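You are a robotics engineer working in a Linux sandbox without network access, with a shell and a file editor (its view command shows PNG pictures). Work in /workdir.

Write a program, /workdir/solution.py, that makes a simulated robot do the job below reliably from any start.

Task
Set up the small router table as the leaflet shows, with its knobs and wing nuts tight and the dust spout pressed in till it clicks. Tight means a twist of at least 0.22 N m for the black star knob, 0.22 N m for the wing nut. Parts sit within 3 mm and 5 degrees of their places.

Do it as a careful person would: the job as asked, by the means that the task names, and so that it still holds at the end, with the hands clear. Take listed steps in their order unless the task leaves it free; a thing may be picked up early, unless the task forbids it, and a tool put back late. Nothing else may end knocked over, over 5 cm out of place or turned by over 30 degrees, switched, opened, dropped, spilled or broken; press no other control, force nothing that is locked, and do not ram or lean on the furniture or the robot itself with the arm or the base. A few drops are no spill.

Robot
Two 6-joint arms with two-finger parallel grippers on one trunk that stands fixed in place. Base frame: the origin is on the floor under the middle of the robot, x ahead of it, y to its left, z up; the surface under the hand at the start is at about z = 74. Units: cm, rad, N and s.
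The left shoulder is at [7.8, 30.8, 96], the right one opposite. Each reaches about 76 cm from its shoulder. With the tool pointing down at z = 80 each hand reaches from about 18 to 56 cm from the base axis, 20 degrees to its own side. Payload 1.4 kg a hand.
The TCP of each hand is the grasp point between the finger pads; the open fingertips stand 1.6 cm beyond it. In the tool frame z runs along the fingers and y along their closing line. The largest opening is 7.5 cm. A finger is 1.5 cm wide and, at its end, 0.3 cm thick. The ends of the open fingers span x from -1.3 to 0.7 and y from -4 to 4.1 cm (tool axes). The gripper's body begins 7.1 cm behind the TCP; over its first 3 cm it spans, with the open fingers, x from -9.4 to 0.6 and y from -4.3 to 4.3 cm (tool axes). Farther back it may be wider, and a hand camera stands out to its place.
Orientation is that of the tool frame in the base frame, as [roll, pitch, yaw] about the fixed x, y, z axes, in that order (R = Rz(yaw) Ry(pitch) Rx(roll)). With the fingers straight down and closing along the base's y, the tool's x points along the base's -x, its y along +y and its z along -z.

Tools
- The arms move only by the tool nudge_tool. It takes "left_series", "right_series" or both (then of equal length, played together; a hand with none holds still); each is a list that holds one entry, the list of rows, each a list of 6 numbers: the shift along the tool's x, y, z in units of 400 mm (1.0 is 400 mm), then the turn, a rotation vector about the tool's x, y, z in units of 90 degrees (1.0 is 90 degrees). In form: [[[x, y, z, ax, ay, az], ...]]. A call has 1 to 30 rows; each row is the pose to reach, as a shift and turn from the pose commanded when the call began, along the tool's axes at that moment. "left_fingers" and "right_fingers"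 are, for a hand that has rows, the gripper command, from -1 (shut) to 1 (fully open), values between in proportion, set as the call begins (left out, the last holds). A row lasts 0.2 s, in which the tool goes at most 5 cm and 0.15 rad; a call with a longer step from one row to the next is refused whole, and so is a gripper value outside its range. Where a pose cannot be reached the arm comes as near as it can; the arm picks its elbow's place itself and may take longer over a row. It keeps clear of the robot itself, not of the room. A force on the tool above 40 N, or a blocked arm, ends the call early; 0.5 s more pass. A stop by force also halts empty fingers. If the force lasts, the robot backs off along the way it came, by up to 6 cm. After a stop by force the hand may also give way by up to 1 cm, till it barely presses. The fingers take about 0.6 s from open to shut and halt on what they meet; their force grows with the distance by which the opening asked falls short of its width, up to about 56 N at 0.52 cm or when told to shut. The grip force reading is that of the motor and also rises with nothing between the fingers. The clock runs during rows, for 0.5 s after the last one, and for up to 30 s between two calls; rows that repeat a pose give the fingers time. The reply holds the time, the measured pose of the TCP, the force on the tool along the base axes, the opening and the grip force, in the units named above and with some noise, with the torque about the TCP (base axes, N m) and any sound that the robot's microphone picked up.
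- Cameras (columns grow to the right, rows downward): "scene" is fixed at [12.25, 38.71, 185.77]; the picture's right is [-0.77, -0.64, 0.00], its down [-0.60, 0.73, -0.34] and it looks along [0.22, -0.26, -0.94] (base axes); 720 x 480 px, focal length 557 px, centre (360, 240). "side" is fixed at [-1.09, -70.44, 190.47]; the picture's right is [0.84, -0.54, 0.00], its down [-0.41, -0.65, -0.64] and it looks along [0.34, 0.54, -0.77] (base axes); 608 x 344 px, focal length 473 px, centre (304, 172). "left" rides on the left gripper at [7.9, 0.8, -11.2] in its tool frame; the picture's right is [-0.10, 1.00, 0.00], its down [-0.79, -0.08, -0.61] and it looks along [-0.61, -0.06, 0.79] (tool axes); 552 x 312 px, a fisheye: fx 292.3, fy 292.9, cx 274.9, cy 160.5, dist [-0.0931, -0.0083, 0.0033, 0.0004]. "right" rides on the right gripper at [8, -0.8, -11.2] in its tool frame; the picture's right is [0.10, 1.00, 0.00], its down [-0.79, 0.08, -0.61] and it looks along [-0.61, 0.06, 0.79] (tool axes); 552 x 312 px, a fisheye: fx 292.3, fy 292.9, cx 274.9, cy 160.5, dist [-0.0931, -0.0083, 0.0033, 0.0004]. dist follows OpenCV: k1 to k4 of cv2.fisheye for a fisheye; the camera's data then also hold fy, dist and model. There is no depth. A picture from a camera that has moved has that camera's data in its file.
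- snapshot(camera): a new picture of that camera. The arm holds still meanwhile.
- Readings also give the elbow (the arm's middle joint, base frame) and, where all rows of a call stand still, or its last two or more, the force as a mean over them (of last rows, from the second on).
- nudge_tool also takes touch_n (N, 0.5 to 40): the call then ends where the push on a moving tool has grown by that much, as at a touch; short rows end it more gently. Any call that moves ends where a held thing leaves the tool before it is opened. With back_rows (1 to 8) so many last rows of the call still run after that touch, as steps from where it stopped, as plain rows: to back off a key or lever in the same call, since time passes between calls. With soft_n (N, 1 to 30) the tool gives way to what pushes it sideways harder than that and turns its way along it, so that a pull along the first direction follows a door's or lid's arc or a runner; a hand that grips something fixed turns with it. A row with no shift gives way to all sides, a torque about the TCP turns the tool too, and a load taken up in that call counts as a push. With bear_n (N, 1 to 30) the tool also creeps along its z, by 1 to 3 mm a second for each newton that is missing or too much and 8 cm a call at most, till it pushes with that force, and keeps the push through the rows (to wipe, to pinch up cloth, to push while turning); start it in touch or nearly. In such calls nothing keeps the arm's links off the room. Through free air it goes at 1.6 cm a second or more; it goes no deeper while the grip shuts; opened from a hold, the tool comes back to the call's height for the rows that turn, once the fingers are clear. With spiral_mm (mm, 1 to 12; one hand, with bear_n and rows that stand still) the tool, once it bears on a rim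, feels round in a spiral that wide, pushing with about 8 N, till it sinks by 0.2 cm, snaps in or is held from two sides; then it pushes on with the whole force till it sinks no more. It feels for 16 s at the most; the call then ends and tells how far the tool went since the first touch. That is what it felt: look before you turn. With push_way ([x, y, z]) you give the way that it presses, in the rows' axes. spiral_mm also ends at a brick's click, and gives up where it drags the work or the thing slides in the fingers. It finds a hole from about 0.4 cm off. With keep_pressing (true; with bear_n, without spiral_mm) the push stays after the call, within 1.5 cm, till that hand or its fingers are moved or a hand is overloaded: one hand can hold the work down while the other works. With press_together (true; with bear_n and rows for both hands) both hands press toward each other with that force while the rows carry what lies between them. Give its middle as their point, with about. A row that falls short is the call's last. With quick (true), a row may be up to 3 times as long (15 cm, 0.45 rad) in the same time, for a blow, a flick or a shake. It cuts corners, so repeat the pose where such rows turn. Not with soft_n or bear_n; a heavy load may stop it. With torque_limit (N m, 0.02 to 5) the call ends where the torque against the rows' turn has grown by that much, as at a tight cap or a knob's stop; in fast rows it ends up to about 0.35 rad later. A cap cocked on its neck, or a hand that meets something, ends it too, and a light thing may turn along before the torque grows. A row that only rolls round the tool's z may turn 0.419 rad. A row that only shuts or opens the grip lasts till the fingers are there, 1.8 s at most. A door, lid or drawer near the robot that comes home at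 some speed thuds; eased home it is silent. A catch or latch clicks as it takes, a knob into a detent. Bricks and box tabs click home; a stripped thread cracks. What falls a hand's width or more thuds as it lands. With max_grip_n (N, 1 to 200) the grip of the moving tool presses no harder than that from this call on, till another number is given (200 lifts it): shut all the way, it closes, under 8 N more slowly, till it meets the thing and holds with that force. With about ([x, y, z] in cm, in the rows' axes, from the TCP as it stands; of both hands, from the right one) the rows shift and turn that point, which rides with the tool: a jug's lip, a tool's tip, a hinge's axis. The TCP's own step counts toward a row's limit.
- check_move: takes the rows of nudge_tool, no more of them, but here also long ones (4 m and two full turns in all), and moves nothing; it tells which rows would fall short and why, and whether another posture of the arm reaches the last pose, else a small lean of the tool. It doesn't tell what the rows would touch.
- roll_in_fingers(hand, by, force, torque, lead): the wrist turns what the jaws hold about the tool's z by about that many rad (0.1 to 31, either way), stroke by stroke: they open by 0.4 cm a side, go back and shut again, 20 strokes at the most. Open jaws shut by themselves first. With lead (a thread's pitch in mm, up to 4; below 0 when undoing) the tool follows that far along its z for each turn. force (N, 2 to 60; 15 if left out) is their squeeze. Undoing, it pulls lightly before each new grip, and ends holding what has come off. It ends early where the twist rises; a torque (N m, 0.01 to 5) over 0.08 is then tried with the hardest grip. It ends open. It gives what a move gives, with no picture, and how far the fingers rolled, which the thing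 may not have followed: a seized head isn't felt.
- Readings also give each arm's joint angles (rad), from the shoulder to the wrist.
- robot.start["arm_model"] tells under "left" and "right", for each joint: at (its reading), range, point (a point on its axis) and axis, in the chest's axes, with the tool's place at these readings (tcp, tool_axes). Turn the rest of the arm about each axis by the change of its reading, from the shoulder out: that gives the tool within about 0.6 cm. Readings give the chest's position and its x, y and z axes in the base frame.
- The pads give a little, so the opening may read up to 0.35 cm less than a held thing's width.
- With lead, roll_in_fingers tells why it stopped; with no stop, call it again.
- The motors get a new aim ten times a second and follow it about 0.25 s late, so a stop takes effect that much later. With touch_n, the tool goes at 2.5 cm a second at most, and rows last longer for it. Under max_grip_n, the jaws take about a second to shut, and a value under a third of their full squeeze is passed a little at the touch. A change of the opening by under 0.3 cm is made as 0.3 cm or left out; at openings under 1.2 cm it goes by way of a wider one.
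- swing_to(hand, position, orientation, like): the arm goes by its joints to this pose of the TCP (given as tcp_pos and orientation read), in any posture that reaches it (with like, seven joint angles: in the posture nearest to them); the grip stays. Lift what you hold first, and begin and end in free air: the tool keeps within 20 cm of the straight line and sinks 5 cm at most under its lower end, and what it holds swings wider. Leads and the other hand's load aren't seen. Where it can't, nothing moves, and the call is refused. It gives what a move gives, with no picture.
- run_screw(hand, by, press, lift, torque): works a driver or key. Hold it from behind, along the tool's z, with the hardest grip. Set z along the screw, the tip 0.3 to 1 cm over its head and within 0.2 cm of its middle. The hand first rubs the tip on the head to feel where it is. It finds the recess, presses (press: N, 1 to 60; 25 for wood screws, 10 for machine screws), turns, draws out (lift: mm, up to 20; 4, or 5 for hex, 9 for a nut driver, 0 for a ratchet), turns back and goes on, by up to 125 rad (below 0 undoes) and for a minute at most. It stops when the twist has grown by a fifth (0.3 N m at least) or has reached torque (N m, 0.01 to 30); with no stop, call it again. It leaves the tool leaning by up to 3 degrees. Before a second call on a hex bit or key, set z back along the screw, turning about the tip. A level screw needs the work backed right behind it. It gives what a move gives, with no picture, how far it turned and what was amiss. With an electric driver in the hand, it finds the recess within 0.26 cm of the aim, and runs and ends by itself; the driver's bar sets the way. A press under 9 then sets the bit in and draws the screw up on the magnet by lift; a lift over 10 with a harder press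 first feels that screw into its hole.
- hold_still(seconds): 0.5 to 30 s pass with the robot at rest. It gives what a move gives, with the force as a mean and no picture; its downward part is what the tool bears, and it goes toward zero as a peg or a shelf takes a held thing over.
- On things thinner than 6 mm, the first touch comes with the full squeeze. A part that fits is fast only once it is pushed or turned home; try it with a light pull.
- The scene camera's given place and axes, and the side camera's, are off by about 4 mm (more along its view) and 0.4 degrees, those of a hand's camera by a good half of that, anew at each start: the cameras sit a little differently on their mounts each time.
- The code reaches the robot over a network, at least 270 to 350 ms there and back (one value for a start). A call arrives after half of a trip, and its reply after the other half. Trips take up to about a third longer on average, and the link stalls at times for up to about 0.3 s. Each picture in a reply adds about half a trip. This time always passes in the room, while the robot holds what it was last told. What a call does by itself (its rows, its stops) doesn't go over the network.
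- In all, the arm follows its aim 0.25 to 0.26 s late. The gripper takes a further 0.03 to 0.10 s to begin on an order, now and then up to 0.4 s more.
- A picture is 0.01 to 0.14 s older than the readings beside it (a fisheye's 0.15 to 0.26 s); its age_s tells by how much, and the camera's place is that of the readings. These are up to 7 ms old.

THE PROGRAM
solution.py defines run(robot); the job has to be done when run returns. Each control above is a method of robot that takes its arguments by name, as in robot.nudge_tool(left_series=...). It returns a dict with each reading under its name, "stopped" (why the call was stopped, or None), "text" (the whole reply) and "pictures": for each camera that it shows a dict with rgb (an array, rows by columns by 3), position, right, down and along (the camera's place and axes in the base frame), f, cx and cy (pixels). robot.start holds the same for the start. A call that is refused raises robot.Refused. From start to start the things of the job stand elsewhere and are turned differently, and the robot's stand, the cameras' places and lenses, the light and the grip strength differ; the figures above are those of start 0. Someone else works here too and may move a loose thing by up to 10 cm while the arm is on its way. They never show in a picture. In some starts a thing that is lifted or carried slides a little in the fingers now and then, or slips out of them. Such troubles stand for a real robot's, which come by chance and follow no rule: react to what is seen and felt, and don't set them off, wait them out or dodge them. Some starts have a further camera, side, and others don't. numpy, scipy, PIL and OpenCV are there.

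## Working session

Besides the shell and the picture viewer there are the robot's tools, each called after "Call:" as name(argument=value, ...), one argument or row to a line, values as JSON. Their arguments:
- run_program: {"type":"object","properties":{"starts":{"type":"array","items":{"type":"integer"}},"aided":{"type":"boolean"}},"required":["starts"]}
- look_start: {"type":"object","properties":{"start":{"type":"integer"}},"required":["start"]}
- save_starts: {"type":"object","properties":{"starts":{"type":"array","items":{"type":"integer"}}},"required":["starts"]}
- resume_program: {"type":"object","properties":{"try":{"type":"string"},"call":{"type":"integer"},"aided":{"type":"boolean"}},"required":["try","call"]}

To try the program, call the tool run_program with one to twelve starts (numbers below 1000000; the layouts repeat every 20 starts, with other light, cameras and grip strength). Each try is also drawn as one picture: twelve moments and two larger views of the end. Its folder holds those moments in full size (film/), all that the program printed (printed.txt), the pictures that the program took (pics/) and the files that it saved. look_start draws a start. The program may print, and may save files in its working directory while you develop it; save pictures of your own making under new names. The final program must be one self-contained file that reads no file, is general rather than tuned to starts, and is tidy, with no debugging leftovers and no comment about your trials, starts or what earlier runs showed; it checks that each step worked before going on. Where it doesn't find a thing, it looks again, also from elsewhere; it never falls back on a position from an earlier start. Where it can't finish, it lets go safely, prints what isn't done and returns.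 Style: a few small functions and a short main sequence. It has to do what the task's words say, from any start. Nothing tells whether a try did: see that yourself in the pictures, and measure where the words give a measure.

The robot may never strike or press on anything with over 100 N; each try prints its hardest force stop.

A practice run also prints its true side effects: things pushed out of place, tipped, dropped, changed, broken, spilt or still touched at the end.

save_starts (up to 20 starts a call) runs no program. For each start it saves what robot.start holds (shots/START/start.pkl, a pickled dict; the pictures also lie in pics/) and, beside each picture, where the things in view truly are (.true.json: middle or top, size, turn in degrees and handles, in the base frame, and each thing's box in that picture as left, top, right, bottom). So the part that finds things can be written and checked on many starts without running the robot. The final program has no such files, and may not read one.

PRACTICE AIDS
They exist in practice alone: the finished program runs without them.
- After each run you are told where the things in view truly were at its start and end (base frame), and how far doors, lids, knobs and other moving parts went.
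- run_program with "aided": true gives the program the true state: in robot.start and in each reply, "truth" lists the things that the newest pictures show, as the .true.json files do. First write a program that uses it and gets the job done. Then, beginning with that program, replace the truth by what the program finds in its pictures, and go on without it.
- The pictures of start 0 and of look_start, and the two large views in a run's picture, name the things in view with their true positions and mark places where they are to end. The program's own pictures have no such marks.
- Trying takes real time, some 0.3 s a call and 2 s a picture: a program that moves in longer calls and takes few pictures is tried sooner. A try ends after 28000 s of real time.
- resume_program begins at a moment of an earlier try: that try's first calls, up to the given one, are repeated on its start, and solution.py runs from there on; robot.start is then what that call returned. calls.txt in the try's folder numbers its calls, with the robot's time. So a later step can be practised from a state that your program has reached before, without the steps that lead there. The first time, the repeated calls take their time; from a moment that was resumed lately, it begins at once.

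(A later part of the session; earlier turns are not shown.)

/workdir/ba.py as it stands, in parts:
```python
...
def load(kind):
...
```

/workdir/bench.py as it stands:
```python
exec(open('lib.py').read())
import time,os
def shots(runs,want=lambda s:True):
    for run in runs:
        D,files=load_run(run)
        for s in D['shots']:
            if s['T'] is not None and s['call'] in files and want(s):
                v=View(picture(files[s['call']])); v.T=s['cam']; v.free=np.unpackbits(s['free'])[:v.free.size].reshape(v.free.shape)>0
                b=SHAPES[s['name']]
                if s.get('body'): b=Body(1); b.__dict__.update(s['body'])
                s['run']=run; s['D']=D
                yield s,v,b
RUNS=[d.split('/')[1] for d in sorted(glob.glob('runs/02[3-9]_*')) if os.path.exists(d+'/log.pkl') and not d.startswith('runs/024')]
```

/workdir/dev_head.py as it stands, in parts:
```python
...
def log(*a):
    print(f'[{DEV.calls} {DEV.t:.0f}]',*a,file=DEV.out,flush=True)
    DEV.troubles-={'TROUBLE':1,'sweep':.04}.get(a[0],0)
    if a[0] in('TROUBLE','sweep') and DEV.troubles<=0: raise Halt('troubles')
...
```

```bash
cd /workdir; grep -v "follow\|learn\|table left\|table right\|route" runs/027_start2/log.txt | cut -c1-230 | head -120
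```

```text
[7 18] table seen scene 0.94 [ 0.01  0.01  0.08  0.    0.   -0.  ]
[7 18]    noted washer [51.58 10.38 74.4 ] 0.87 [0.87 1.  ] [ 1.8  -0.24 -0.01] tilt 0.0/0 yaw 0.0/-52.0
[7 18]    noted riser [37.73 71.29 74.59] 0.78 [0.82 0.92] [ 3.33 -1.12 -0.05] tilt 0.1/0 yaw 8.2/-172.0
[7 18]    noted rack [ 47.82 -13.28  74.58] 0.76 [0.82 0.88] None
[7 18]    noted nut [ 25.62 -18.24  74.52] 0.72 [0.76 0.93] [ 0.22  0.74 -1.88] tilt 114.0/90 yaw 179.0/177.0
[7 18]    noted featherboard [48.71 61.94 74.6 ] 0.71 [0.82 0.8 ] [ 3.1  -0.55 -0.01] tilt 0.2/0 yaw -158.5/-158.0
[7 18]    noted nut [ 51.43 -29.49  74.62] 0.65 [0.77 0.77] [ 0.17  0.05 -0.81] tilt 90.0/90 yaw -49.9/-52.0
[7 18]    noted spout [62.08 56.08 75.9 ] 0.63 [0.74 0.8 ] [ 2.77 -1.25  0.03] tilt 94.7/94 yaw -31.6/148.0
[7 18]    noted knob [ 37.07 -11.1   75.17] 0.61 [0.71 0.8 ] [ 0.71  1.02 -0.  ] tilt 0.1/0 yaw 1.2/-117.0
[7 18]    noted knob [ 32.08 -19.49  75.17] 0.61 [0.68 0.85] [ 0.82  1.08 -0.03] tilt 0.1/0 yaw 49.5/45.0
[7 18]    noted guard [ 53.37 -17.98  75.81] 0.61 [0.64 0.93] [ 0.71 -0.83 -2.95] tilt 0.3/7 yaw -149.3/-151.0
[7 18]    noted washer [50.19 37.89 74.4 ] 0.37 [0.48 0.7 ] [-12.05 274.92  -0.04] tilt 0.0/0 yaw -0.0/-52.0
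[8 18] table seen side 0.93 [-0.38  0.41  0.16 -0.   -0.    0.  ]
[8 18]    noted washer [56.13 74.79 74.4 ] 0.51 [0.64 0.72] [ 47.28 643.85   0.01] tilt 0.0/0 yaw 10.0/-52.0
[8 18]    noted washer [64.27  7.25 74.4 ] 0.48 [0.64 0.64] [128.7  -31.46  -0.01] tilt 0.0/0 yaw 0.0/-52.0
[36 137] examine washer [50.19 37.89 74.4 ]
[41 160] sweep [ 27.5 -26.5  75. ] ['fence', 'block']
[45 180]    noted nut [ 25.18 -17.54  74.64] 0.65 [0.76 0.8 ] [-4.17  7.73 -0.57] tilt 90.0/90 yaw 175.9/177.0
[45 180]    noted knob [ 32.02 -18.55  75.17] 0.62 [0.86 0.6 ] [ 0.16 10.55  0.01] tilt 0.0/0 yaw 48.1/45.0
[45 180] sweep [ 40.5 -26.5  75. ] ['fence', 'block']
[47 189]    noted nut [ 52.43 -28.49  74.52] 0.62 [0.71 0.83] [10.17 10.   -1.82] tilt 113.9/90 yaw -41.2/-52.0
[47 189]    noted rack [48.36 -9.69 74.53] 0.45 [0.68 0.52] None
[47 189] sweep [ 53.5 -26.5  75. ] ['fence', 'block']
[49 196]    noted nut [ 51.31 -28.08  74.64] 0.64 [0.75 0.78] [-0.99 14.07 -0.61] tilt 90.1/90 yaw -54.9/-52.0
[49 196]    noted guard [ 52.09 -14.4   75.48] 0.38 [0.68 0.37] [-12.08  34.96  -6.21] tilt 12.8/7 yaw -150.6/-151.0
[49 196] sweep [ 66.5 -26.5  75. ] ['fence', 'block']
[51 204] sweep [ 27.5 -13.5  75. ] ['fence', 'block']
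[53 212]    noted nut [ 25.04 -16.6   74.65] 0.74 [0.84 0.83] [-5.64 17.17 -0.53] tilt 89.9/90 yaw 175.6/177.0
[53 212]    noted block [28.52 -5.6  75.84] 0.64 [0.72 0.84] [-5.81 23.03  0.43] tilt 3.6/0 yaw 145.8/-37.0
[53 212]    noted knob [ 31.84 -17.75  75.26] 0.63 [0.86 0.61] [-1.52 18.53  0.89] tilt 2.2/0 yaw 47.5/45.0
[53 212]    noted washer [21.26 -1.9  74.39] 0.57 [0.87 0.51] [-10.44  25.02  -0.06] tilt 0.0/0 yaw 9.9/-9.0
[53 212]    noted knob [37.08 -8.52 75.18] 0.54 [0.84 0.5 ] [ 0.83 26.78  0.13] tilt 0.2/0 yaw 7.5/-117.0
[53 212] sweep [ 40.5 -13.5  75. ] ['fence']
[55 225]    noted knob [ 36.91 -10.    75.19] 0.77 [0.87 0.83] [-0.9  11.99  0.17] tilt 1.0/0 yaw 3.6/-117.0
[55 225]    noted rack [ 48.5  -11.28  75.08] 0.6 [0.82 0.61] None
[55 225] sweep [ 53.5 -13.5  75. ] ['fence', 'guard']
[57 236]    noted rack [ 46.52 -10.71  74.95] 0.82 [0.82 1.  ] None
[57 236]    noted guard [ 53.04 -15.66  75.99] 0.48 [0.64 0.64] [-2.61 22.36 -1.14] tilt 8.9/7 yaw -149.7/-151.0
[57 236] sweep [ 66.5 -13.5  75. ] ['fence']
[59 243]    noted guard [ 53.2  -16.28  75.79] 0.35 [0.51 0.55] [-0.99 16.16 -3.12] tilt 1.0/7 yaw -150.3/-151.0
[59 243] sweep [27.5 -0.5 75. ] ['fence']
[62 256]    noted washer [20.1  -1.89 74.48] 0.69 [0.88 0.69] [-22.01  25.07   0.79] tilt 3.6/0 yaw 9.9/-9.0
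[62 256]    noted block [27.44 -5.44 75.82] 0.68 [0.89 0.65] [-16.56  24.6    0.19] tilt 2.1/0 yaw 145.6/-37.0
[62 256] sweep [40.5 -0.5 75. ] ['fence']
[67 285]    noted block [29.83 -8.5  75.8 ] 0.7 [0.74 0.93] [ 7.26 -5.95  0.03] tilt 1.0/0 yaw 143.4/-37.0
[67 285]    noted rack [ 49.8  -14.4   74.59] 0.54 [0.8  0.53] None
[67 285]    noted knob [ 38.06 -11.9   75.19] 0.53 [0.72 0.63] [10.63 -7.    0.19] tilt 0.2/0 yaw 2.6/-117.0
[67 285] sweep [53.5 -0.5 75. ] ['fence']
[70 302]    noted rack [ 48.3  -13.46  74.58] 0.67 [0.77 0.81] None
[70 302] sweep [66.5 -0.5 75. ] ['fence']
[72 324] EXTRA {'stopped': 'stopped in row 20 (left hand): the force on the tool passed its limit at 40 N (the readings are from after the stop); the commanded pose is now the measured one', 'stopped in row 20 (left hand)': 'the f
[72 324] STOP {'stopped': 'stopped in row 20 (left hand): the force on the tool passed its limit at 40 N (the readings are from after the stop); the commanded pose is now the measured one', 'stops so far': '1, the hardest at 40 N'
[73 326] sweep [27.5 12.5 75. ] ['fence']
[76 336] sweep [40.5 12.5 75. ] ['fence']
[78 340] sweep [53.5 12.5 75. ] ['fence']
[80 351] EXTRA {'stopped': 'stopped in row 18 (left hand): the force on the tool passed its limit at 40 N (the readings are from after the stop); the commanded pose is now the measured one', 'stopped in row 18 (left hand)': 'the f
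[80 351] STOP {'stopped': 'stopped in row 18 (left hand): the force on the tool passed its limit at 40 N (the readings are from after the stop); the commanded pose is now the measured one', 'stops so far': '2, the hardest at 40 N'
[81 352] sweep [66.5 12.5 75. ] ['fence']
[83 355] sweep [27.5 25.5 75. ] ['fence']
[86 376] sweep [40.5 25.5 75. ] ['fence']
[88 384] sweep [53.5 25.5 75. ] ['fence']
[91 395]    noted nut [52.89 41.9  75.08] 0.52 [0.66 0.71] [272.87 602.04   4.  ] tilt 0.0/90 yaw 101.0/177.0
[91 395] sweep [66.5 25.5 75. ] ['fence']
[93 406] sweep [27.5 38.5 75. ] ['fence']
[96 426] sweep [40.5 38.5 75. ] ['fence']
[98 435] sweep [53.5 38.5 75. ] ['fence']
[101 452] sweep [66.5 38.5 75. ] ['fence']
[103 464] sweep [27.5 51.5 75. ] ['fence']
[106 482] sweep [40.5 51.5 75. ] ['fence']
[108 493]    noted featherboard [48.07 62.66 74.34] 0.61 [0.84 0.61] [-3.29  6.62 -2.62] tilt 5.5/0 yaw 23.3/-158.0
[108 493] sweep [53.5 51.5 75. ] ['fence']
[110 499]    noted spout [61.81 56.84 75.88] 0.45 [0.73 0.45] [ 0.14  6.36 -0.18] tilt 95.0/94 yaw -34.0/148.0
[110 499] sweep [66.5 51.5 75. ] ['fence']
[112 509]    noted spout [62.06 57.55 75.97] 0.64 [0.8  0.72] [ 2.56 13.46  0.69] tilt 93.8/94 yaw -30.3/148.0
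[112 509] sweep [27.5 64.5 75. ] ['fence']
[115 522]    noted riser [36.67 71.8  74.59] 0.68 [0.8  0.79] [-7.26  3.99 -0.14] tilt 3.1/0 yaw 7.7/-172.0
[115 522] sweep [40.5 64.5 75. ] ['fence']
[117 528]    noted featherboard [47.84 62.53 74.7 ] 0.8 [0.89 0.85] [-5.65  5.29  0.99] tilt 0.4/0 yaw -158.2/-158.0
[117 528]    noted riser [36.92 72.05 74.66] 0.75 [0.78 0.94] [-4.76  6.49  0.58] tilt 3.3/0 yaw 7.4/-172.0
[117 528] sweep [53.5 64.5 75. ] ['fence']
[119 536]    noted featherboard [48.18 62.71 74.77] 0.71 [0.88 0.72] [-2.21  7.11  1.74] tilt 3.0/0 yaw -158.2/-158.0
[119 536] sweep [66.5 64.5 75. ] ['fence']
[121 542]    noted spout [61.93 56.72 75.95] 0.61 [0.8  0.66] [1.32 5.21 0.51] tilt 94.2/94 yaw -31.5/148.0
[121 542] STATE 0
[123 552] table seen scene 0.95 [ 0.01  0.    0.03  0.    0.   -0.  ]
[123 552]    noted washer [51.58 10.38 74.4 ] 0.87 [0.87 1.  ] [ 1.78 -0.24 -0.01] tilt 0.0/0 yaw 0.1/-52.0
[123 552]    noted riser [37.73 71.29 74.59] 0.78 [0.82 0.92] [ 3.33 -1.12 -0.05] tilt 0.1/0 yaw 8.2/-172.0
[123 552]    noted rack [ 47.82 -13.28  74.58] 0.75 [0.82 0.87] None
[123 552]    noted nut [ 25.62 -18.24  74.52] 0.72 [0.76 0.94] [ 0.19  0.72 -1.87] tilt 114.0/90 yaw 178.8/177.0
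[123 552]    noted featherboard [48.71 61.94 74.6 ] 0.72 [0.82 0.81] [ 3.08 -0.55 -0.01] tilt 0.2/0 yaw -158.5/-158.0
[123 552]    noted nut [ 51.42 -29.48  74.62] 0.66 [0.77 0.79] [ 0.13  0.08 -0.81] tilt 90.0/90 yaw -49.9/-52.0
[123 552]    noted spout [62.08 56.08 75.9 ] 0.63 [0.73 0.8 ] [ 2.76 -1.23  0.02] tilt 94.7/94 yaw -31.5/148.0
[123 552]    noted knob [ 32.09 -19.49  75.17] 0.63 [0.68 0.88] [ 0.86  1.13 -0.04] tilt 0.1/0 yaw 49.5/45.0
[123 552]    noted knob [ 37.07 -11.1   75.17] 0.61 [0.71 0.8 ] [ 0.69  1.03 -0.  ] tilt 0.1/0 yaw 1.0/-117.0
[123 552]    noted guard [ 53.37 -17.98  75.81] 0.61 [0.64 0.93] [ 0.73 -0.84 -2.95] tilt 0.3/7 yaw -149.3/-151.0
[123 552]    noted fence [59.11  7.76 76.4 ] 0.3 [0.46 0.5 ] [ 215.06 -340.43    0.01] tilt 0.1/0 yaw 89.8/1.0
[124 552] table seen side 0.92 [-0.03  0.07  0.09  0.   -0.    0.  ]
[124 552]    noted washer [56.13 74.78 74.4 ] 0.5 [0.64 0.7 ] [ 47.32 643.79   0.01] tilt 0.0/0 yaw 10.0/-52.0
[124 552]    noted nut [22.74 -4.16 74.52] 0.47 [0.57 0.76] [-28.71 141.39  -1.88] tilt 114.0/90 yaw -90.6/177.0
[124 552]    noted washer [65.56  6.12 74.4 ] 0.46 [0.63 0.61] [141.55 -42.78  -0.03] tilt 0.0/0 yaw 0.0/-52.0
[124 552] sweep [ 27.5 -26.5  75. ] ['fence']
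[126 598]    noted knob [ 32.07 -18.61  75.16] 0.65 [0.88 0.63] [ 0.68  9.87 -0.06] tilt 0.0/0 yaw 47.6/45.0
[126 598]    noted nut [ 25.21 -17.65  74.63] 0.65 [0.74 0.82] [-3.9   6.61 -0.7 ] tilt 90.0/90 yaw 174.8/177.0
[126 598] sweep [ 40.5 -26.5  75. ] ['fence']
[128 607]    noted nut [ 52.39 -28.4   74.52] 0.63 [0.72 0.81] [ 9.84 10.9  -1.89] tilt 114.0/90 yaw -40.4/-52.0
[128 607] sweep [ 53.5 -26.5  75. ] ['fence']
[130 615]    noted nut [ 51.11 -27.94  74.65] 0.7 [0.84 0.76] [-2.99 15.56 -0.46] tilt 90.1/90 yaw -53.1/-52.0
[130 615]    noted guard [ 52.54 -14.98  75.9 ] 0.31 [0.49 0.48] [-7.64 29.18 -1.99] tilt 7.1/7 yaw -151.7/-151.0
[130 615] sweep [ 66.5 -26.5  75. ] ['fence']
[132 622] sweep [ 27.5 -13.5  75. ] ['fence']
[134 630]    noted nut [ 24.92 -16.54  74.64] 0.7 [0.83 0.76] [-6.79 17.78 -0.57] tilt 89.8/90 yaw 176.2/177.0
[134 630]    noted block [28.46 -5.54 75.76] 0.61 [0.71 0.8 ] [-6.35 23.58 -0.37] tilt 1.0/0 yaw 145.3/-37.0
[134 630]    noted knob [ 31.82 -17.62  75.18] 0.58 [0.85 0.54] [-1.8  19.77  0.06] tilt 0.1/0 yaw 47.7/45.0
[134 630]    noted knob [37.22 -8.55 75.18] 0.5 [0.84 0.42] [ 2.21 26.47  0.11] tilt 0.1/0 yaw 1.4/-117.0
[134 630] sweep [ 40.5 -13.5  75. ] ['fence']
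[136 642]    noted knob [36.93 -9.96 75.16] 0.76 [0.86 0.83] [-0.7  12.36 -0.1 ] tilt 0.0/0 yaw 4.0/-117.0
[136 642]    noted rack [ 48.68 -13.91  74.87] 0.53 [0.79 0.54] None
[136 642] sweep [ 53.5 -13.5  75. ] ['fence', 'guard']
[137 651] HALT time
[137 651] END real 825 cpu 261
```

```bash
cd /workdir && grep -v "follow\|learn\|table left\|table right\|route" runs/027_start11/log.txt | cut -c1-200 | head -90
```

```text
[6 16] table seen scene 0.96 [-0.2   0.01  0.7  -0.   -0.   -0.  ]
[6 16]    noted washer [34.1   7.75 74.4 ] 0.87 [0.89 0.96] [ 3.01 -7.54 -0.  ] tilt 0.1/0 yaw -0.0/-107.0
[6 16]    noted guard [44.9  -4.04 75.29] 0.87 [0.91 0.94] [ 2.   -8.38 -0.05] tilt 20.9/21 yaw 121.7/122.0
[6 16]    noted riser [36.96 73.49 74.6 ] 0.85 [0.86 0.98] [ 7.63 -7.07 -0.04] tilt 0.1/0 yaw 58.3/59.0
[6 16]    noted featherboard [49.45 76.66 74.6 ] 0.81 [0.88 0.88] [ 7.55 -8.43  0.04] tilt 0.3/0 yaw -56.4/-56.0
[6 16]    noted fence [50.76 57.51 76.4 ] 0.77 [0.81 0.92] [ 6.63 -7.89  0.03] tilt 0.3/0 yaw 6.8/7.0
[6 16]    noted rack [58.29  0.75 74.61] 0.76 [0.92 0.76] None
[6 16]    noted knob [47.63  7.42 75.17] 0.72 [0.76 0.93] [ 3.3  -8.78 -0.03] tilt 0.1/0 yaw 39.7/99.0
[6 16]    noted nut [35.34 -4.82 74.62] 0.71 [0.74 0.95] [ 2.27 -8.27 -0.82] tilt 90.0/90 yaw -40.5/-42.0
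[6 16]    noted knob [ 49.47 -13.89  75.17] 0.68 [0.78 0.82] [ 2.71 -9.89 -0.03] tilt 0.2/0 yaw 30.5/91.0
[6 16]    noted nut [ 35.55 -15.77  74.62] 0.64 [0.68 0.91] [ 1.48 -8.81 -0.84] tilt 90.0/90 yaw -20.4/-23.0
[6 16]    noted spout [73.06 64.01 75.92] 0.63 [0.8 0.7] [ 6.58 -9.87  0.15] tilt 94.6/94 yaw 129.5/-51.0
[6 16]    noted block [63.44  8.5  75.8 ] 0.59 [0.66 0.84] [  3.44 -10.01  -0.04] tilt 0.3/0 yaw 9.3/-171.0
[7 16] table seen side 0.95 [-0.68  1.54  0.26  0.   -0.    0.01]
[7 16]    noted rack [58.33  1.37 74.59] 0.74 [0.88 0.78] None
[33 129] sweep [ 37.5 -13.   75. ] ['washer']
[35 136]    noted nut [35.05 -4.92 74.64] 0.73 [0.85 0.81] [-0.55 -9.31 -0.64] tilt 89.9/90 yaw -44.2/-42.0
[35 136]    noted nut [ 35.22 -15.94  74.65] 0.73 [0.8  0.86] [ -1.91 -10.5   -0.55] tilt 90.0/90 yaw -22.3/-23.0
[35 136]    noted washer [44.43 -7.43 74.42] 0.33 [0.38 0.79] [ -1.74 -11.31   0.2 ] tilt 0.0/0 yaw 10.0/-24.0
[35 136] STATE 0
[35 136] plan fence [50.76 57.51] 15 cost 1.5 left first 0.0 to goal 0.0 lean 10.0 10.0
[35 136] examine fence [50.76 57.51 76.4 ]
[39 156]    noted fence [50.83 57.55 76.4 ] 0.7 [0.75 0.91] [ 7.3  -7.5  -0.02] tilt 0.3/0 yaw 6.7/7.0
[39 156] plan fence [50.83 57.55] 15 cost 1.5 left first 0.0 to goal 0.0 lean 11.0 10.0
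[41 170] part fence share 0.92 moved [-0.02  2.07  0.66  0.17  0.06  0.02] truth [ 7.31 -5.5   0.63] tilt 0.4/0 yaw 6.8/7.0
[43 172] part fence share 0.89 moved [-1.07  1.83  0.1  -0.13  0.05  0.16] truth [ 6.19 -3.67  0.5 ] tilt 0.3/0 yaw 6.9/7.0
[45 176] grip fence 5.98 F [-8.4, -4.8, 3.7] M [-0.06, -0.4, 0.04] w 5.98 lag [  5.  32.   4. -15. -17.  11.]
[47 178] held fence share 0.86 moved [ 0.07 -0.12  0.5   0.03  0.04 -0.12] truth [ 6.95 -6.59  3.02] tilt 0.2/1 yaw 6.7/7.0 w 5.98
[47 178] STATE held
[51 191] held fence share 0.89 moved [-0.07 -0.16 -0.1  -0.05 -0.05 -0.04] truth [ 5.18 -7.67  0.22] tilt 0.2/0 yaw -83.7/-83.0 w 5.98
[53 193] held fence share 0.89 moved [ 0.04  0.02 -0.    0.   -0.    0.01] truth [ 5.75 -6.15  0.11] tilt 0.1/0 yaw -83.9/-84.0 w 5.98
[57 198] peck fence 0 [-0.49 -0.15 18.4   1.22  1.18  2.58] F [0.9, -0.8, -1.7] M [0.03, 0.07, -0.02] w 5.98 lag [  7.  11.  -0. -18.  20. -13.] TRUE [-0.21  0.51 19.  ] tilt 0 yaw 0.0
[58 201] press 0 [-0.48 -1.07 -0.11  2.46 -4.26 -0.35] F [-0.2, -0.3, -1.4] M [0.01, 0.07, 0.04] w 5.98 lag [  3.  20.  -2. -19.  21.  18.]
[62 206] check fence 0.91 [ 0.25 -0.13  0.33  0.06 -0.41 -0.02] TRUE [-0.21  0.51 -0.  ] tilt 0 yaw 0.0
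[63 206] DONE fence TRUE [-0.21  0.51 -0.  ] tilt 0 yaw 0.0
[63 206] STATE 1
[63 206] examine washer [34.1   7.75 74.4 ]
[65 214]    noted washer [33.95  7.63 74.48] 0.95 [0.95 1.  ] [ 1.48 -8.7   0.77] tilt 0.3/0 yaw 10.5/-107.0
[65 214] plan washer [33.95  7.63] 16 cost 2.2 left first 0.0 to goal 0.7 lean 11.0 10.0
[67 222] part washer share 0.94 moved [ 1.56  0.38  0.43 -0.17 -0.06 -0.21] truth [ 3.04 -8.31  1.2 ] tilt 0.5/0 yaw 10.2/-107.0
[69 224] part washer share 0.94 moved [-0.79  0.59  0.3  -0.18 -0.02 -0.04] truth [ 2.23 -7.63  1.29] tilt 0.6/0 yaw 10.2/-107.0
[71 228] grip washer 2.23 F [0.4, 0.8, 6.6] M [0.05, 0.05, -0.03] w 2.23 lag [ -6.  24.  15. -28.  21. -15.]
[73 230] held washer share 0.76 moved [ 0.03 -0.11  0.16  0.03 -0.37 -0.  ] truth [ 4.42 -5.45  1.77] tilt 0.7/0 yaw 10.4/-107.0 w 2.23
[73 230] STATE held
[76 239] held washer share 0.62 moved [ 0.17  0.07 -0.12 -0.05 -0.22  0.01] truth [ 4.65 -5.98  0.94] tilt 0.2/1 yaw 51.0/-67.0 w 2.23
[78 242] held washer share 0.54 moved [-0.14  0.03 -0.    0.02  0.27 -0.  ] truth [ 4.9  -6.18  0.52] tilt 0.1/1 yaw 51.1/-67.0 w 2.23
[82 248] peck washer 0 [-0.48 -0.7  15.65 -2.34  3.31 -1.84] F [3.1, -1.9, 10.0] M [0.02, 0.08, -0.05] w 2.23 lag [  7.  30.  38. -51.  -2.  -1.] TRUE [ 0.39 -1.08 15.  ] tilt 1 yaw -118.0
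[85 252] peck washer 1 [-0.57 -0.94 15.42 -1.12  1.77 -1.12] F [2.2, 0.3, 8.8] M [-0.01, 0.1, -0.03] w 2.23 lag [  1.  32.  34. -47. -17.   0.] TRUE [ 0.39 -1.08 15.  ] tilt 1 yaw -118.0
[88 257] peck washer 2 [-0.58  0.36  8.81  4.18 -0.22  0.46] F [-1.3, -0.8, 1.6] M [0.0, 0.06, -0.02] w 2.23 lag [  7.  30.  10. -21.   3. -15.] TRUE [ 0.39 -0.08  8.  ] tilt 1 yaw -118.0
[89 259] press 0 [ 0.06  0.27  0.22  2.51  0.23 -0.7 ] F [0.0, -0.3, 2.8] M [0.0, 0.04, 0.04] w 2.23 lag [  7.  28.  18. -27.  18.  -1.]
[93 264] check washer 0.9 [ 0.5  -0.13  0.09 -0.05 -0.05 -0.23] TRUE [ 1.39 -0.08 -0.  ] tilt 0 yaw -118.0
[94 264] DONE washer TRUE [ 1.39 -0.08 -0.  ] tilt 0 yaw -118.0
[94 264] STATE 2
[94 264] examine washer [44.43 -7.43 74.42]
[98 283]    noted guard [44.68 -4.03 75.25] 0.74 [0.87 0.79] [-0.19 -8.33 -0.46] tilt 20.4/21 yaw 122.0/122.0
[101 296] table seen scene 0.96 [-0.25 -0.07  0.11 -0.   -0.   -0.  ]
[101 296]    noted guard [44.9  -4.04 75.29] 0.85 [0.91 0.92] [ 2.01 -8.4  -0.06] tilt 20.9/21 yaw 121.7/122.0
[101 296]    noted riser [36.96 73.49 74.6 ] 0.84 [0.86 0.96] [ 7.61 -7.09 -0.04] tilt 0.1/0 yaw 58.4/59.0
[101 296]    noted featherboard [49.46 76.66 74.6 ] 0.79 [0.87 0.86] [ 7.57 -8.43  0.04] tilt 0.3/0 yaw -56.4/-56.0
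[101 296]    noted rack [58.29  0.76 74.61] 0.77 [0.92 0.77] None
[101 296]    noted nut [35.33 -4.81 74.62] 0.73 [0.75 0.95] [ 2.24 -8.23 -0.8 ] tilt 90.0/90 yaw -40.5/-42.0
[101 296]    noted knob [ 49.45 -13.9   75.17] 0.7 [0.78 0.86] [  2.55 -10.    -0.03] tilt 0.2/0 yaw 30.7/91.0
[101 296]    noted knob [47.63  7.43 75.17] 0.69 [0.76 0.86] [ 3.27 -8.71 -0.04] tilt 0.1/0 yaw 39.8/99.0
[101 296]    noted spout [73.05 64.01 75.92] 0.64 [0.79 0.72] [ 6.53 -9.87  0.16] tilt 94.6/94 yaw 129.4/-51.0
[101 296]    noted nut [ 35.55 -15.77  74.62] 0.63 [0.67 0.92] [ 1.44 -8.81 -0.84] tilt 90.0/90 yaw -20.3/-23.0
[101 296]    noted block [63.44  8.5  75.79] 0.61 [0.7  0.82] [ 3.45 -9.96 -0.05] tilt 0.3/0 yaw 9.1/-171.0
[102 296] table seen side 0.94 [-0.26 -0.16  0.11  0.   -0.   -0.  ]
[102 296]    noted rack [58.33  1.36 74.59] 0.72 [0.87 0.75] None
[102 296] sweep [ 37.5 -13.   75. ] ['washer']
[105 337]    noted nut [ 34.99 -15.82  74.62] 0.71 [0.8  0.83] [-4.17 -9.39 -0.82] tilt 90.1/90 yaw -19.6/-23.0
[105 337]    noted nut [34.82 -4.85 74.64] 0.7 [0.86 0.74] [-2.91 -8.66 -0.65] tilt 90.1/90 yaw -40.9/-42.0
[105 337]    noted knob [ 49.05 -13.92  75.02] 0.63 [0.77 0.74] [ -1.43 -10.22  -1.48] tilt 4.4/0 yaw 31.7/91.0
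[105 337]    noted washer [44.31 -7.35 74.4 ] 0.29 [0.36 0.71] [ -2.91 -10.53  -0.03] tilt 0.1/0 yaw 0.1/-24.0
[105 337] examine washer [44.31 -7.35 74.4 ]
[107 347]    noted guard [44.77 -4.11 75.23] 0.72 [0.89 0.74] [ 0.72 -9.12 -0.68] tilt 20.7/21 yaw 121.8/122.0
[107 347]    noted washer [44.61 -7.21 74.42] 0.26 [0.34 0.63] [ 0.07 -9.14  0.21] tilt 0.1/0 yaw -0.1/-24.0
[107 347] plan washer [44.61 -7.21] 16 cost 3.1 left first 0.9 to goal 0.7 lean 10.0 10.0
[112 373] part washer share 0 moved [0. 0. 0. 0. 0. 0.] truth [ 0.07 -9.14  0.21] tilt 0.1/0 yaw -0.1/-24.0
[112 373] TROUBLE the washer is not where it was
[121 394] table seen scene 0.96 [-0.25 -0.07  0.11 -0.   -0.   -0.  ]
[121 394]    noted guard [44.9  -4.04 75.29] 0.85 [0.91 0.92] [ 1.99 -8.38 -0.06] tilt 20.9/21 yaw 121.8/122.0
[121 394]    noted riser [36.96 73.49 74.6 ] 0.84 [0.86 0.97] [ 7.62 -7.1  -0.04] tilt 0.1/0 yaw 58.3/59.0
[121 394]    noted featherboard [49.46 76.66 74.6 ] 0.8 [0.88 0.87] [ 7.59 -8.41  0.04] tilt 0.3/0 yaw -56.3/-56.0
[121 394]    noted rack [58.29  0.75 74.61] 0.77 [0.91 0.77] None
[121 394]    noted nut [35.34 -4.81 74.62] 0.73 [0.76 0.94] [ 2.28 -8.26 -0.82] tilt 90.0/90 yaw -40.5/-42.0
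[121 394]    noted knob [47.59  7.41 75.17] 0.71 [0.78 0.88] [ 2.92 -8.86  0.05] tilt 0.2/0 yaw 39.2/99.0
[121 394]    noted knob [ 49.46 -13.9   75.17] 0.69 [0.77 0.85] [ 2.58 -9.96 -0.03] tilt 0.1/0 yaw 30.7/91.0
[121 394]    noted spout [73.06 64.01 75.92] 0.65 [0.8  0.73] [ 6.55 -9.93  0.18] tilt 94.5/94 yaw 129.5/-51.0
[121 394]    noted nut [ 35.55 -15.77  74.62] 0.62 [0.66 0.91] [ 1.47 -8.83 -0.84] tilt 90.0/90 yaw -20.5/-23.0
[121 394]    noted block [63.44  8.49 75.8 ] 0.6 [0.68 0.83] [  3.43 -10.06  -0.04] tilt 0.3/0 yaw 9.2/-171.0
```

```bash
cd /workdir && ls runs/027_start2/pics | head -12; cat sv.py; cat lib.py | head -60; cat t27.py t28.py
```

```text
000_left.json
000_left.png
000_right.json
000_right.png
000_scene.json
000_scene.png
000_side.json
000_side.png
009_scene.json
009_scene.png
010_side.json
010_side.png
exec(open('lib.py').read())
run=sys.argv[1]; D,files=load_run(run); ims=[]; import os
for call in map(int,sys.argv[2:]):
    S=[s for s in D['shots'] if s['call']==call]
    v=View(picture(files[call])); items=[]
    for s in S:
        v.T=s['cam']; v.free=np.unpackbits(s['free'])[:v.free.size].reshape(v.free.shape)>0
        b=SHAPES[s['name']]
        if s.get('body'): b=Body(1); b.__dict__.update(s['body'])
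        if s['T'] is not None: items.append((b,s['T'],inv(s['cam'])@s['T']))
    items=[(b,v.T@rel) for b,T,rel in items]
    im=overlay(v,items if not os.environ.get('RAW') else [],float(os.environ.get('S',1.5)),gamma=float(os.environ.get('G',.8))); cv2.putText(im,str(call),(5,20),0,.7,(0,255,255),2); ims.append(im)
grid(ims,int(os.environ.get('N',2)),'view/sv.png')
import pickle,json,glob,sys
for _f in sorted(glob.glob('/workdir/src/*.py')): exec(compile(open(_f).read(),_f,'exec'))
from plot import panel,grid
np.set_printoptions(precision=2,suppress=True,linewidth=170)
def things(tr):
    T={}
    for t in (tr['things'] if isinstance(tr,dict) else tr): T.setdefault(t['name'].split()[-1],[]).append(t)
    return T
def overlay(v,items,s=2,crop=None,gamma=1):
    im=cv2.resize((255*(v.rgb[:,:,::-1]/255)**gamma).astype('u1'),None,fx=s,fy=s,interpolation=cv2.INTER_CUBIC)
    m=cv2.resize(v.free.astype("u1"),None,fx=s,fy=s,interpolation=cv2.INTER_NEAREST)
    if crop is None: cv2.drawContours(im,cv2.findContours(m,cv2.RETR_LIST,cv2.CHAIN_APPROX_NONE)[0],-1,(0,200,255),1)
    for i,(b,T) in enumerate(items):
        E=v.edges(b,T,[x for k,x in enumerate(items) if k!=i])
        for u in v.pixel(at(T,E[:,:3])): cv2.circle(im,(int((u[0]+.5)*s*8),int((u[1]+.5)*s*8)),5,[(255,0,255),(255,255,0),(255,0,0),(0,0,255)][i%4],-1,cv2.LINE_AA,3)
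    if crop is not None:
        c,r=crop; u=v.pixel(np.array(c,float)); im=cv2.getRectSubPix(im,(int(2*r*s),int(2*r*s)),(float(u[0]*s),float(u[1]*s)))
    return im
HEIGHT=dict(fence=4.8,riser=1.2,featherboard=1.2,washer=.8,knob=2.6,block=3.6,spout=5.2,guard=3.6,nut=2.2)
def true_pose(kind,t):
    if kind=='table': return shift(*t['centre'][:2],TOP)@turn(Z,np.radians(t['yaw']))
    return shift(*t['centre'])@turn(Z,np.radians(t['yaw']))@turn(X if kind in('guard','nut') else Y,np.radians(t['tilt']))@shift(z=-HEIGHT[kind]/2)
def log(*a): print(*a)
def record(a): pass
def all_truth(st):
    T={}
    for f in glob.glob(f'/workdir/shots/{st}/pics/*.true.json'):
        for t in json.load(open(f))['things']: T[(t['name'],tuple(t['centre']))]=t
    return things(list(T.values()))
def load_run(run):
    """calibrated views of a dev run: {call: view}"""
    D=pickle.load(open(f'runs/{run}/log.pkl','rb'))
    snaps=[int(l.split()[0]) for l in open(f'runs/{run}/calls.txt') if 'snapshot' in l]
    files=sorted((f for f in glob.glob(f'runs/{run}/pics/*.png') if not f.split('/')[-1].startswith('000')),key=lambda f:int(f.split('/')[-1].split('_')[0]))
    return D,dict(zip(snaps[-len(files):],files))
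def picture(f):
    return dict(json.load(open(f[:-4]+'.json')),rgb=cv2.imread(f)[:,:,::-1])
def hand_view(D,files,call):
    f=files[call]; h=f.split('_')[-1][:-4]; v=View(picture(f))
    S=pickle.loads(D['states'][max([k for k in D['states'] if k<=call] or [min(D['states'])])])
    a=Arm.__new__(Arm); a.__dict__.update(S['arms'][h=='right'])
    r=[r for r in D['rec'] if r['h']==h and r['call']<call][-1]; a.q,a.aim,a.width=r['q'],r['aim'],r['w']
    v.T,v.free[-70:,150:-130]=a.camera(),False; v.blank(gripper(a.width),a.hand(),3)
    for s in D['shots']:
        if s['call']==call and s.get('cam') is not None: v.T=s['cam']
    v.arm=a
    return v
"""detector on the 'note' pictures of runs: t27.py hand|scene run.."""
exec(open('bench.py').read())
mode=sys.argv[1]; tot=Counter()
for run in sys.argv[2:]:
    D,files=load_run(run)
    if not D['states']: continue
    for s in D['shots']:
        if s['tag']!='note' or s['call'] not in files: continue
        hand=files[s['call']].endswith(('left.png','right.png'))
        if hand!=(mode=='hand'): continue
        S=pickle.loads(D['states'][max([k for k in D['states'] if k<=s['call']] or [min(D['states'])])]); bench=S['rest']['bench']
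        v=View(picture(files[s['call']])); v.T=s['cam']; v.free=np.unpackbits(s['free'])[:v.free.size].reshape(v.free.shape)>0
        for t in S['things']:
            if t['name'] in('table','leaflet'):
                b=SHAPES[t['name']]
                if 'body' in t: b=Body(1); b.__dict__.update(t['body'])
                v.blank(b,t['T'])
        tb=[t for t in S['things'] if t['name']=='table'][0]['T']; tr=s['truth']; t0=time.time()
        if hand:
            ray=unit(v.T[:3,:3]@[0,-.1,1]); c=v.T[:3,3]+ray*(BENCH-v.T[2,3])/ray[2]
            area=cv2.intersectConvexConvex(bench,ring(12,*c[:2]).astype('f4'))[1]
        else: area=cv2.intersectConvexConvex(bench,oblong(0,100,*(tb[1,3]+[-70,58])).astype('f4'))[1]
        if area is None: continue
        F=find(v,['rack']+[n for n,_ in STEPS],area[:,0]); out=f"{run} {s['call']}: "
        for f in F:
            if f.name=='rack': continue
            c=at(f.T,[0,0,HEIGHT[f.name]/2]); ts=tr.get(f.name,[]); t=min(ts,key=lambda t:norm(c-t['centre']),default=None)
            if t is None or norm(c-t['centre'])>3: out+=f"FALSE-{f.name[:4]} {f.score:.2f} "; tot['false']+=1; continue
            ang=min(norm(between(true_pose(f.name,t)@sp,f.T)[3:]) for sp in f.kind.spins); tilt=abs(np.degrees(np.arccos(f.T[2,2].clip(-1,1)))-t['tilt'])
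            bad=tilt>6 or (ang>.06 and f.name not in('washer','spout','nut','knob')); tot['bad' if bad else 'ok']+=1
            out+=f"{f.name[:4]} {f.dev[0]:.2f}/{f.dev[1]:.2f}"+(f' ANG{np.degrees(ang):.0f}T{tilt:.0f}' if bad else '')+' '
        for n,ts in tr.items():
            for t in ts:
                p=np.array(t['centre'])
                if n in HEIGHT and p[2]<78 and v.shows(p+np.c_[ring(2.5),np.zeros(20)]).all() and inside(area[:,0],p)>2 and not any(f.name==n and norm(at(f.T,[0,0,HEIGHT[n]/2])-p)<3 for f in F): out+=f" MISS-{n}"; tot['miss']+=1
        print(out,f'{time.time()-t0:.0f}s',flush=True)
print(tot)
"""debug candidates: t28.py run call name"""
exec(open('bench.py').read())
run,call,name=sys.argv[1],int(sys.argv[2]),sys.argv[3]
D,files=load_run(run); s=[s for s in D['shots'] if s['call']==call and s['tag']=='note'][0]
S=pickle.loads(D['states'][max([k for k in D['states'] if k<=call] or [min(D['states'])])]); bench=S['rest']['bench']
v=View(picture(files[call])); v.T=s['cam']; v.free=np.unpackbits(s['free'])[:v.free.size].reshape(v.free.shape)>0
for t in S['things']:
    if t['name'] in('table','leaflet'):
        b=SHAPES[t['name']]
        if 'body' in t: b=Body(1); b.__dict__.update(t['body'])
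        v.blank(b,t['T'])
kind=KINDS[name]; ti=tints(v)[0]
like=v.free/(1+(((ti-kind.colour[:3])/kind.colour[3:])**2).sum(-1)**3)
ims=[overlay(v,[],1.2),cv2.resize(np.dstack([like*255]*3).astype('u1'),None,fx=1.2,fy=1.2)]
for t in s['truth'].get(name,[]):
    T=true_pose(name,t); print('truth',t['centre'],t['yaw'],t['tilt'])
    c=np.array(t['centre']); area=cv2.intersectConvexConvex(bench,ring(8+SHAPES[name].size()/4,*c[:2]).astype('f4'))[1][:,0]
    m=np.zeros(v.free.shape,'u1')
    for p in SHAPES[name].patches: cv2.fillConvexPoly(m,cv2.convexHull(v.pixel(at(T,p)).astype('i4')),1)
    if (m&v.free).any(): print('colour',np.percentile(ti[(m>0)&v.free],[15,50,85],axis=0).T,kind.colour)
    for n in sys.argv[3:]:
        C=candidates(v,n,area)
        for k in C: print(n,k.middle(),round(k.score,2),np.array(k.dev),'tilt',np.degrees(np.arccos(k.T[2,2].clip(-1,1))).round(),'yaw',np.degrees(np.arctan2(k.T[1,0],k.T[0,0])).round())
        ims.append(overlay(v,[(k.body,k.T) for k in C],1.2))
grid(ims,2,'view/sv.png')
```

View /workdir/runs/027_start2/pics/009_scene.png

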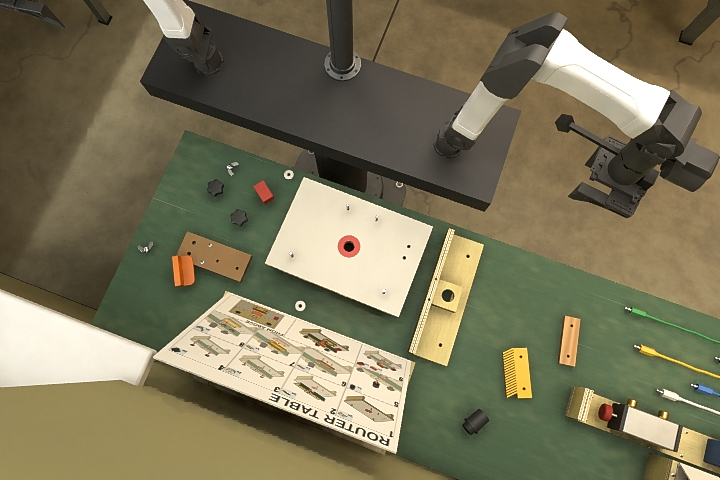

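```bash
cd /workdir && python3 t28.py 027_start2 7 fence; python3 - <<'E'
import pickle,numpy as np
np.set_printoptions(precision=2,suppress=True)
D=pickle.load(open('/workdir/runs/027_start2/log.pkl','rb'))
S=pickle.loads(D['states'][121])
for t in S['things']: print(t['name'],t['T'][:3,3],np.degrees(np.arctan2(t['T'][1,0],t['T'][0,0])).round(),round(t['score'],2))
E
```

```text
truth [37.6, 41.8, 76.4] 1.0 0
colour [[ 0.22  0.28  0.29]
 [-0.13 -0.11  0.  ]
 [ 0.48  0.66  0.72]] [ 0.29 -0.1   0.55  0.13  0.2   0.65]
fence [55.36 38.56 76.4 ] 0.14 [0.31 0.23] tilt 0.0 yaw -20.0
trunk [0. 0. 0.] 0.0 1
table [35.5  16.83 82.2 ] -92.0 1
leaflet [36.67 22.18 73.98] 88.0 0.41
washer [51.58 10.38 74.  ] 0.0 0.87
rack [ 47.82 -13.28  73.98] 90.0 0.76
nut [ 52.2  -27.46  74.64] -55.0 0.64
nut [ 24.95 -17.68  74.65] 176.0 0.74
knob [ 31.81 -17.78  74.09] 47.0 0.63
guard [ 53.18 -16.26  73.99] -150.0 0.35
washer [20.09 -1.87 74.08] 10.0 0.69
block [29.86 -8.5  74.  ] 143.0 0.7
knob [ 38.06 -11.9   74.02] 3.0 0.53
riser [36.93 72.08 74.06] 7.0 0.75
featherboard [48.18 62.74 74.18] -158.0 0.71
spout [64.14 55.36 76.14] -32.0 0.61
stores [ 0.   79.53 74.  ] 0.0 1
```

```bash
cd /workdir && S=1.2 python3 sv.py 027_start11 98 107 112 105; grep -v "follow\|learn\|table left\|table right\|route\|noted" runs/027_start11/log.txt | cut -c1-200 | tail -22
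```

```text
[112 373] TROUBLE the washer is not where it was
[121 394] table seen scene 0.96 [-0.25 -0.07  0.11 -0.   -0.   -0.  ]
[122 394] table seen side 0.94 [-0.27 -0.17  0.12  0.   -0.   -0.  ]
[123 394] table seen scene 0.96 [-0.25 -0.07  0.11 -0.   -0.   -0.  ]
[124 394] table seen side 0.94 [-0.27 -0.18  0.12  0.   -0.   -0.  ]
[124 394] sweep [ 37.5 -13.   75. ] ['washer']
[127 466] examine washer [44.32 -7.42 74.41]
[132 488] table seen scene 0.96 [-0.25 -0.07  0.11 -0.   -0.   -0.  ]
[133 488] table seen side 0.94 [-0.27 -0.17  0.12  0.   -0.   -0.  ]
[133 488] sweep [ 37.5 -13.   75. ] ['washer']
[136 524] examine washer [44.31 -7.25 74.42]
[138 534] plan washer [44.59 -7.19] 16 cost 4.7 left first 2.5 to goal 0.7 lean 10.0 10.0
[143 560] part washer share 0 moved [0. 0. 0. 0. 0. 0.] truth [-0.08 -8.86 -0.46] tilt 0.2/0 yaw 0.5/-24.0
[143 560] TROUBLE the washer is not where it was
[152 582] table seen scene 0.96 [-0.25 -0.07  0.11 -0.   -0.   -0.  ]
[153 582] table seen side 0.94 [-0.26 -0.16  0.1   0.   -0.   -0.  ]
[154 582] table seen scene 0.96 [-0.25 -0.07  0.11 -0.   -0.   -0.  ]
[155 582] table seen side 0.94 [-0.26 -0.16  0.1   0.   -0.   -0.  ]
[155 582] sweep [ 37.5 -13.   75. ] ['washer']
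[158 645] examine washer [44.32 -7.21 74.42]
[159 655] HALT time
[159 655] END real 875 cpu 267
```

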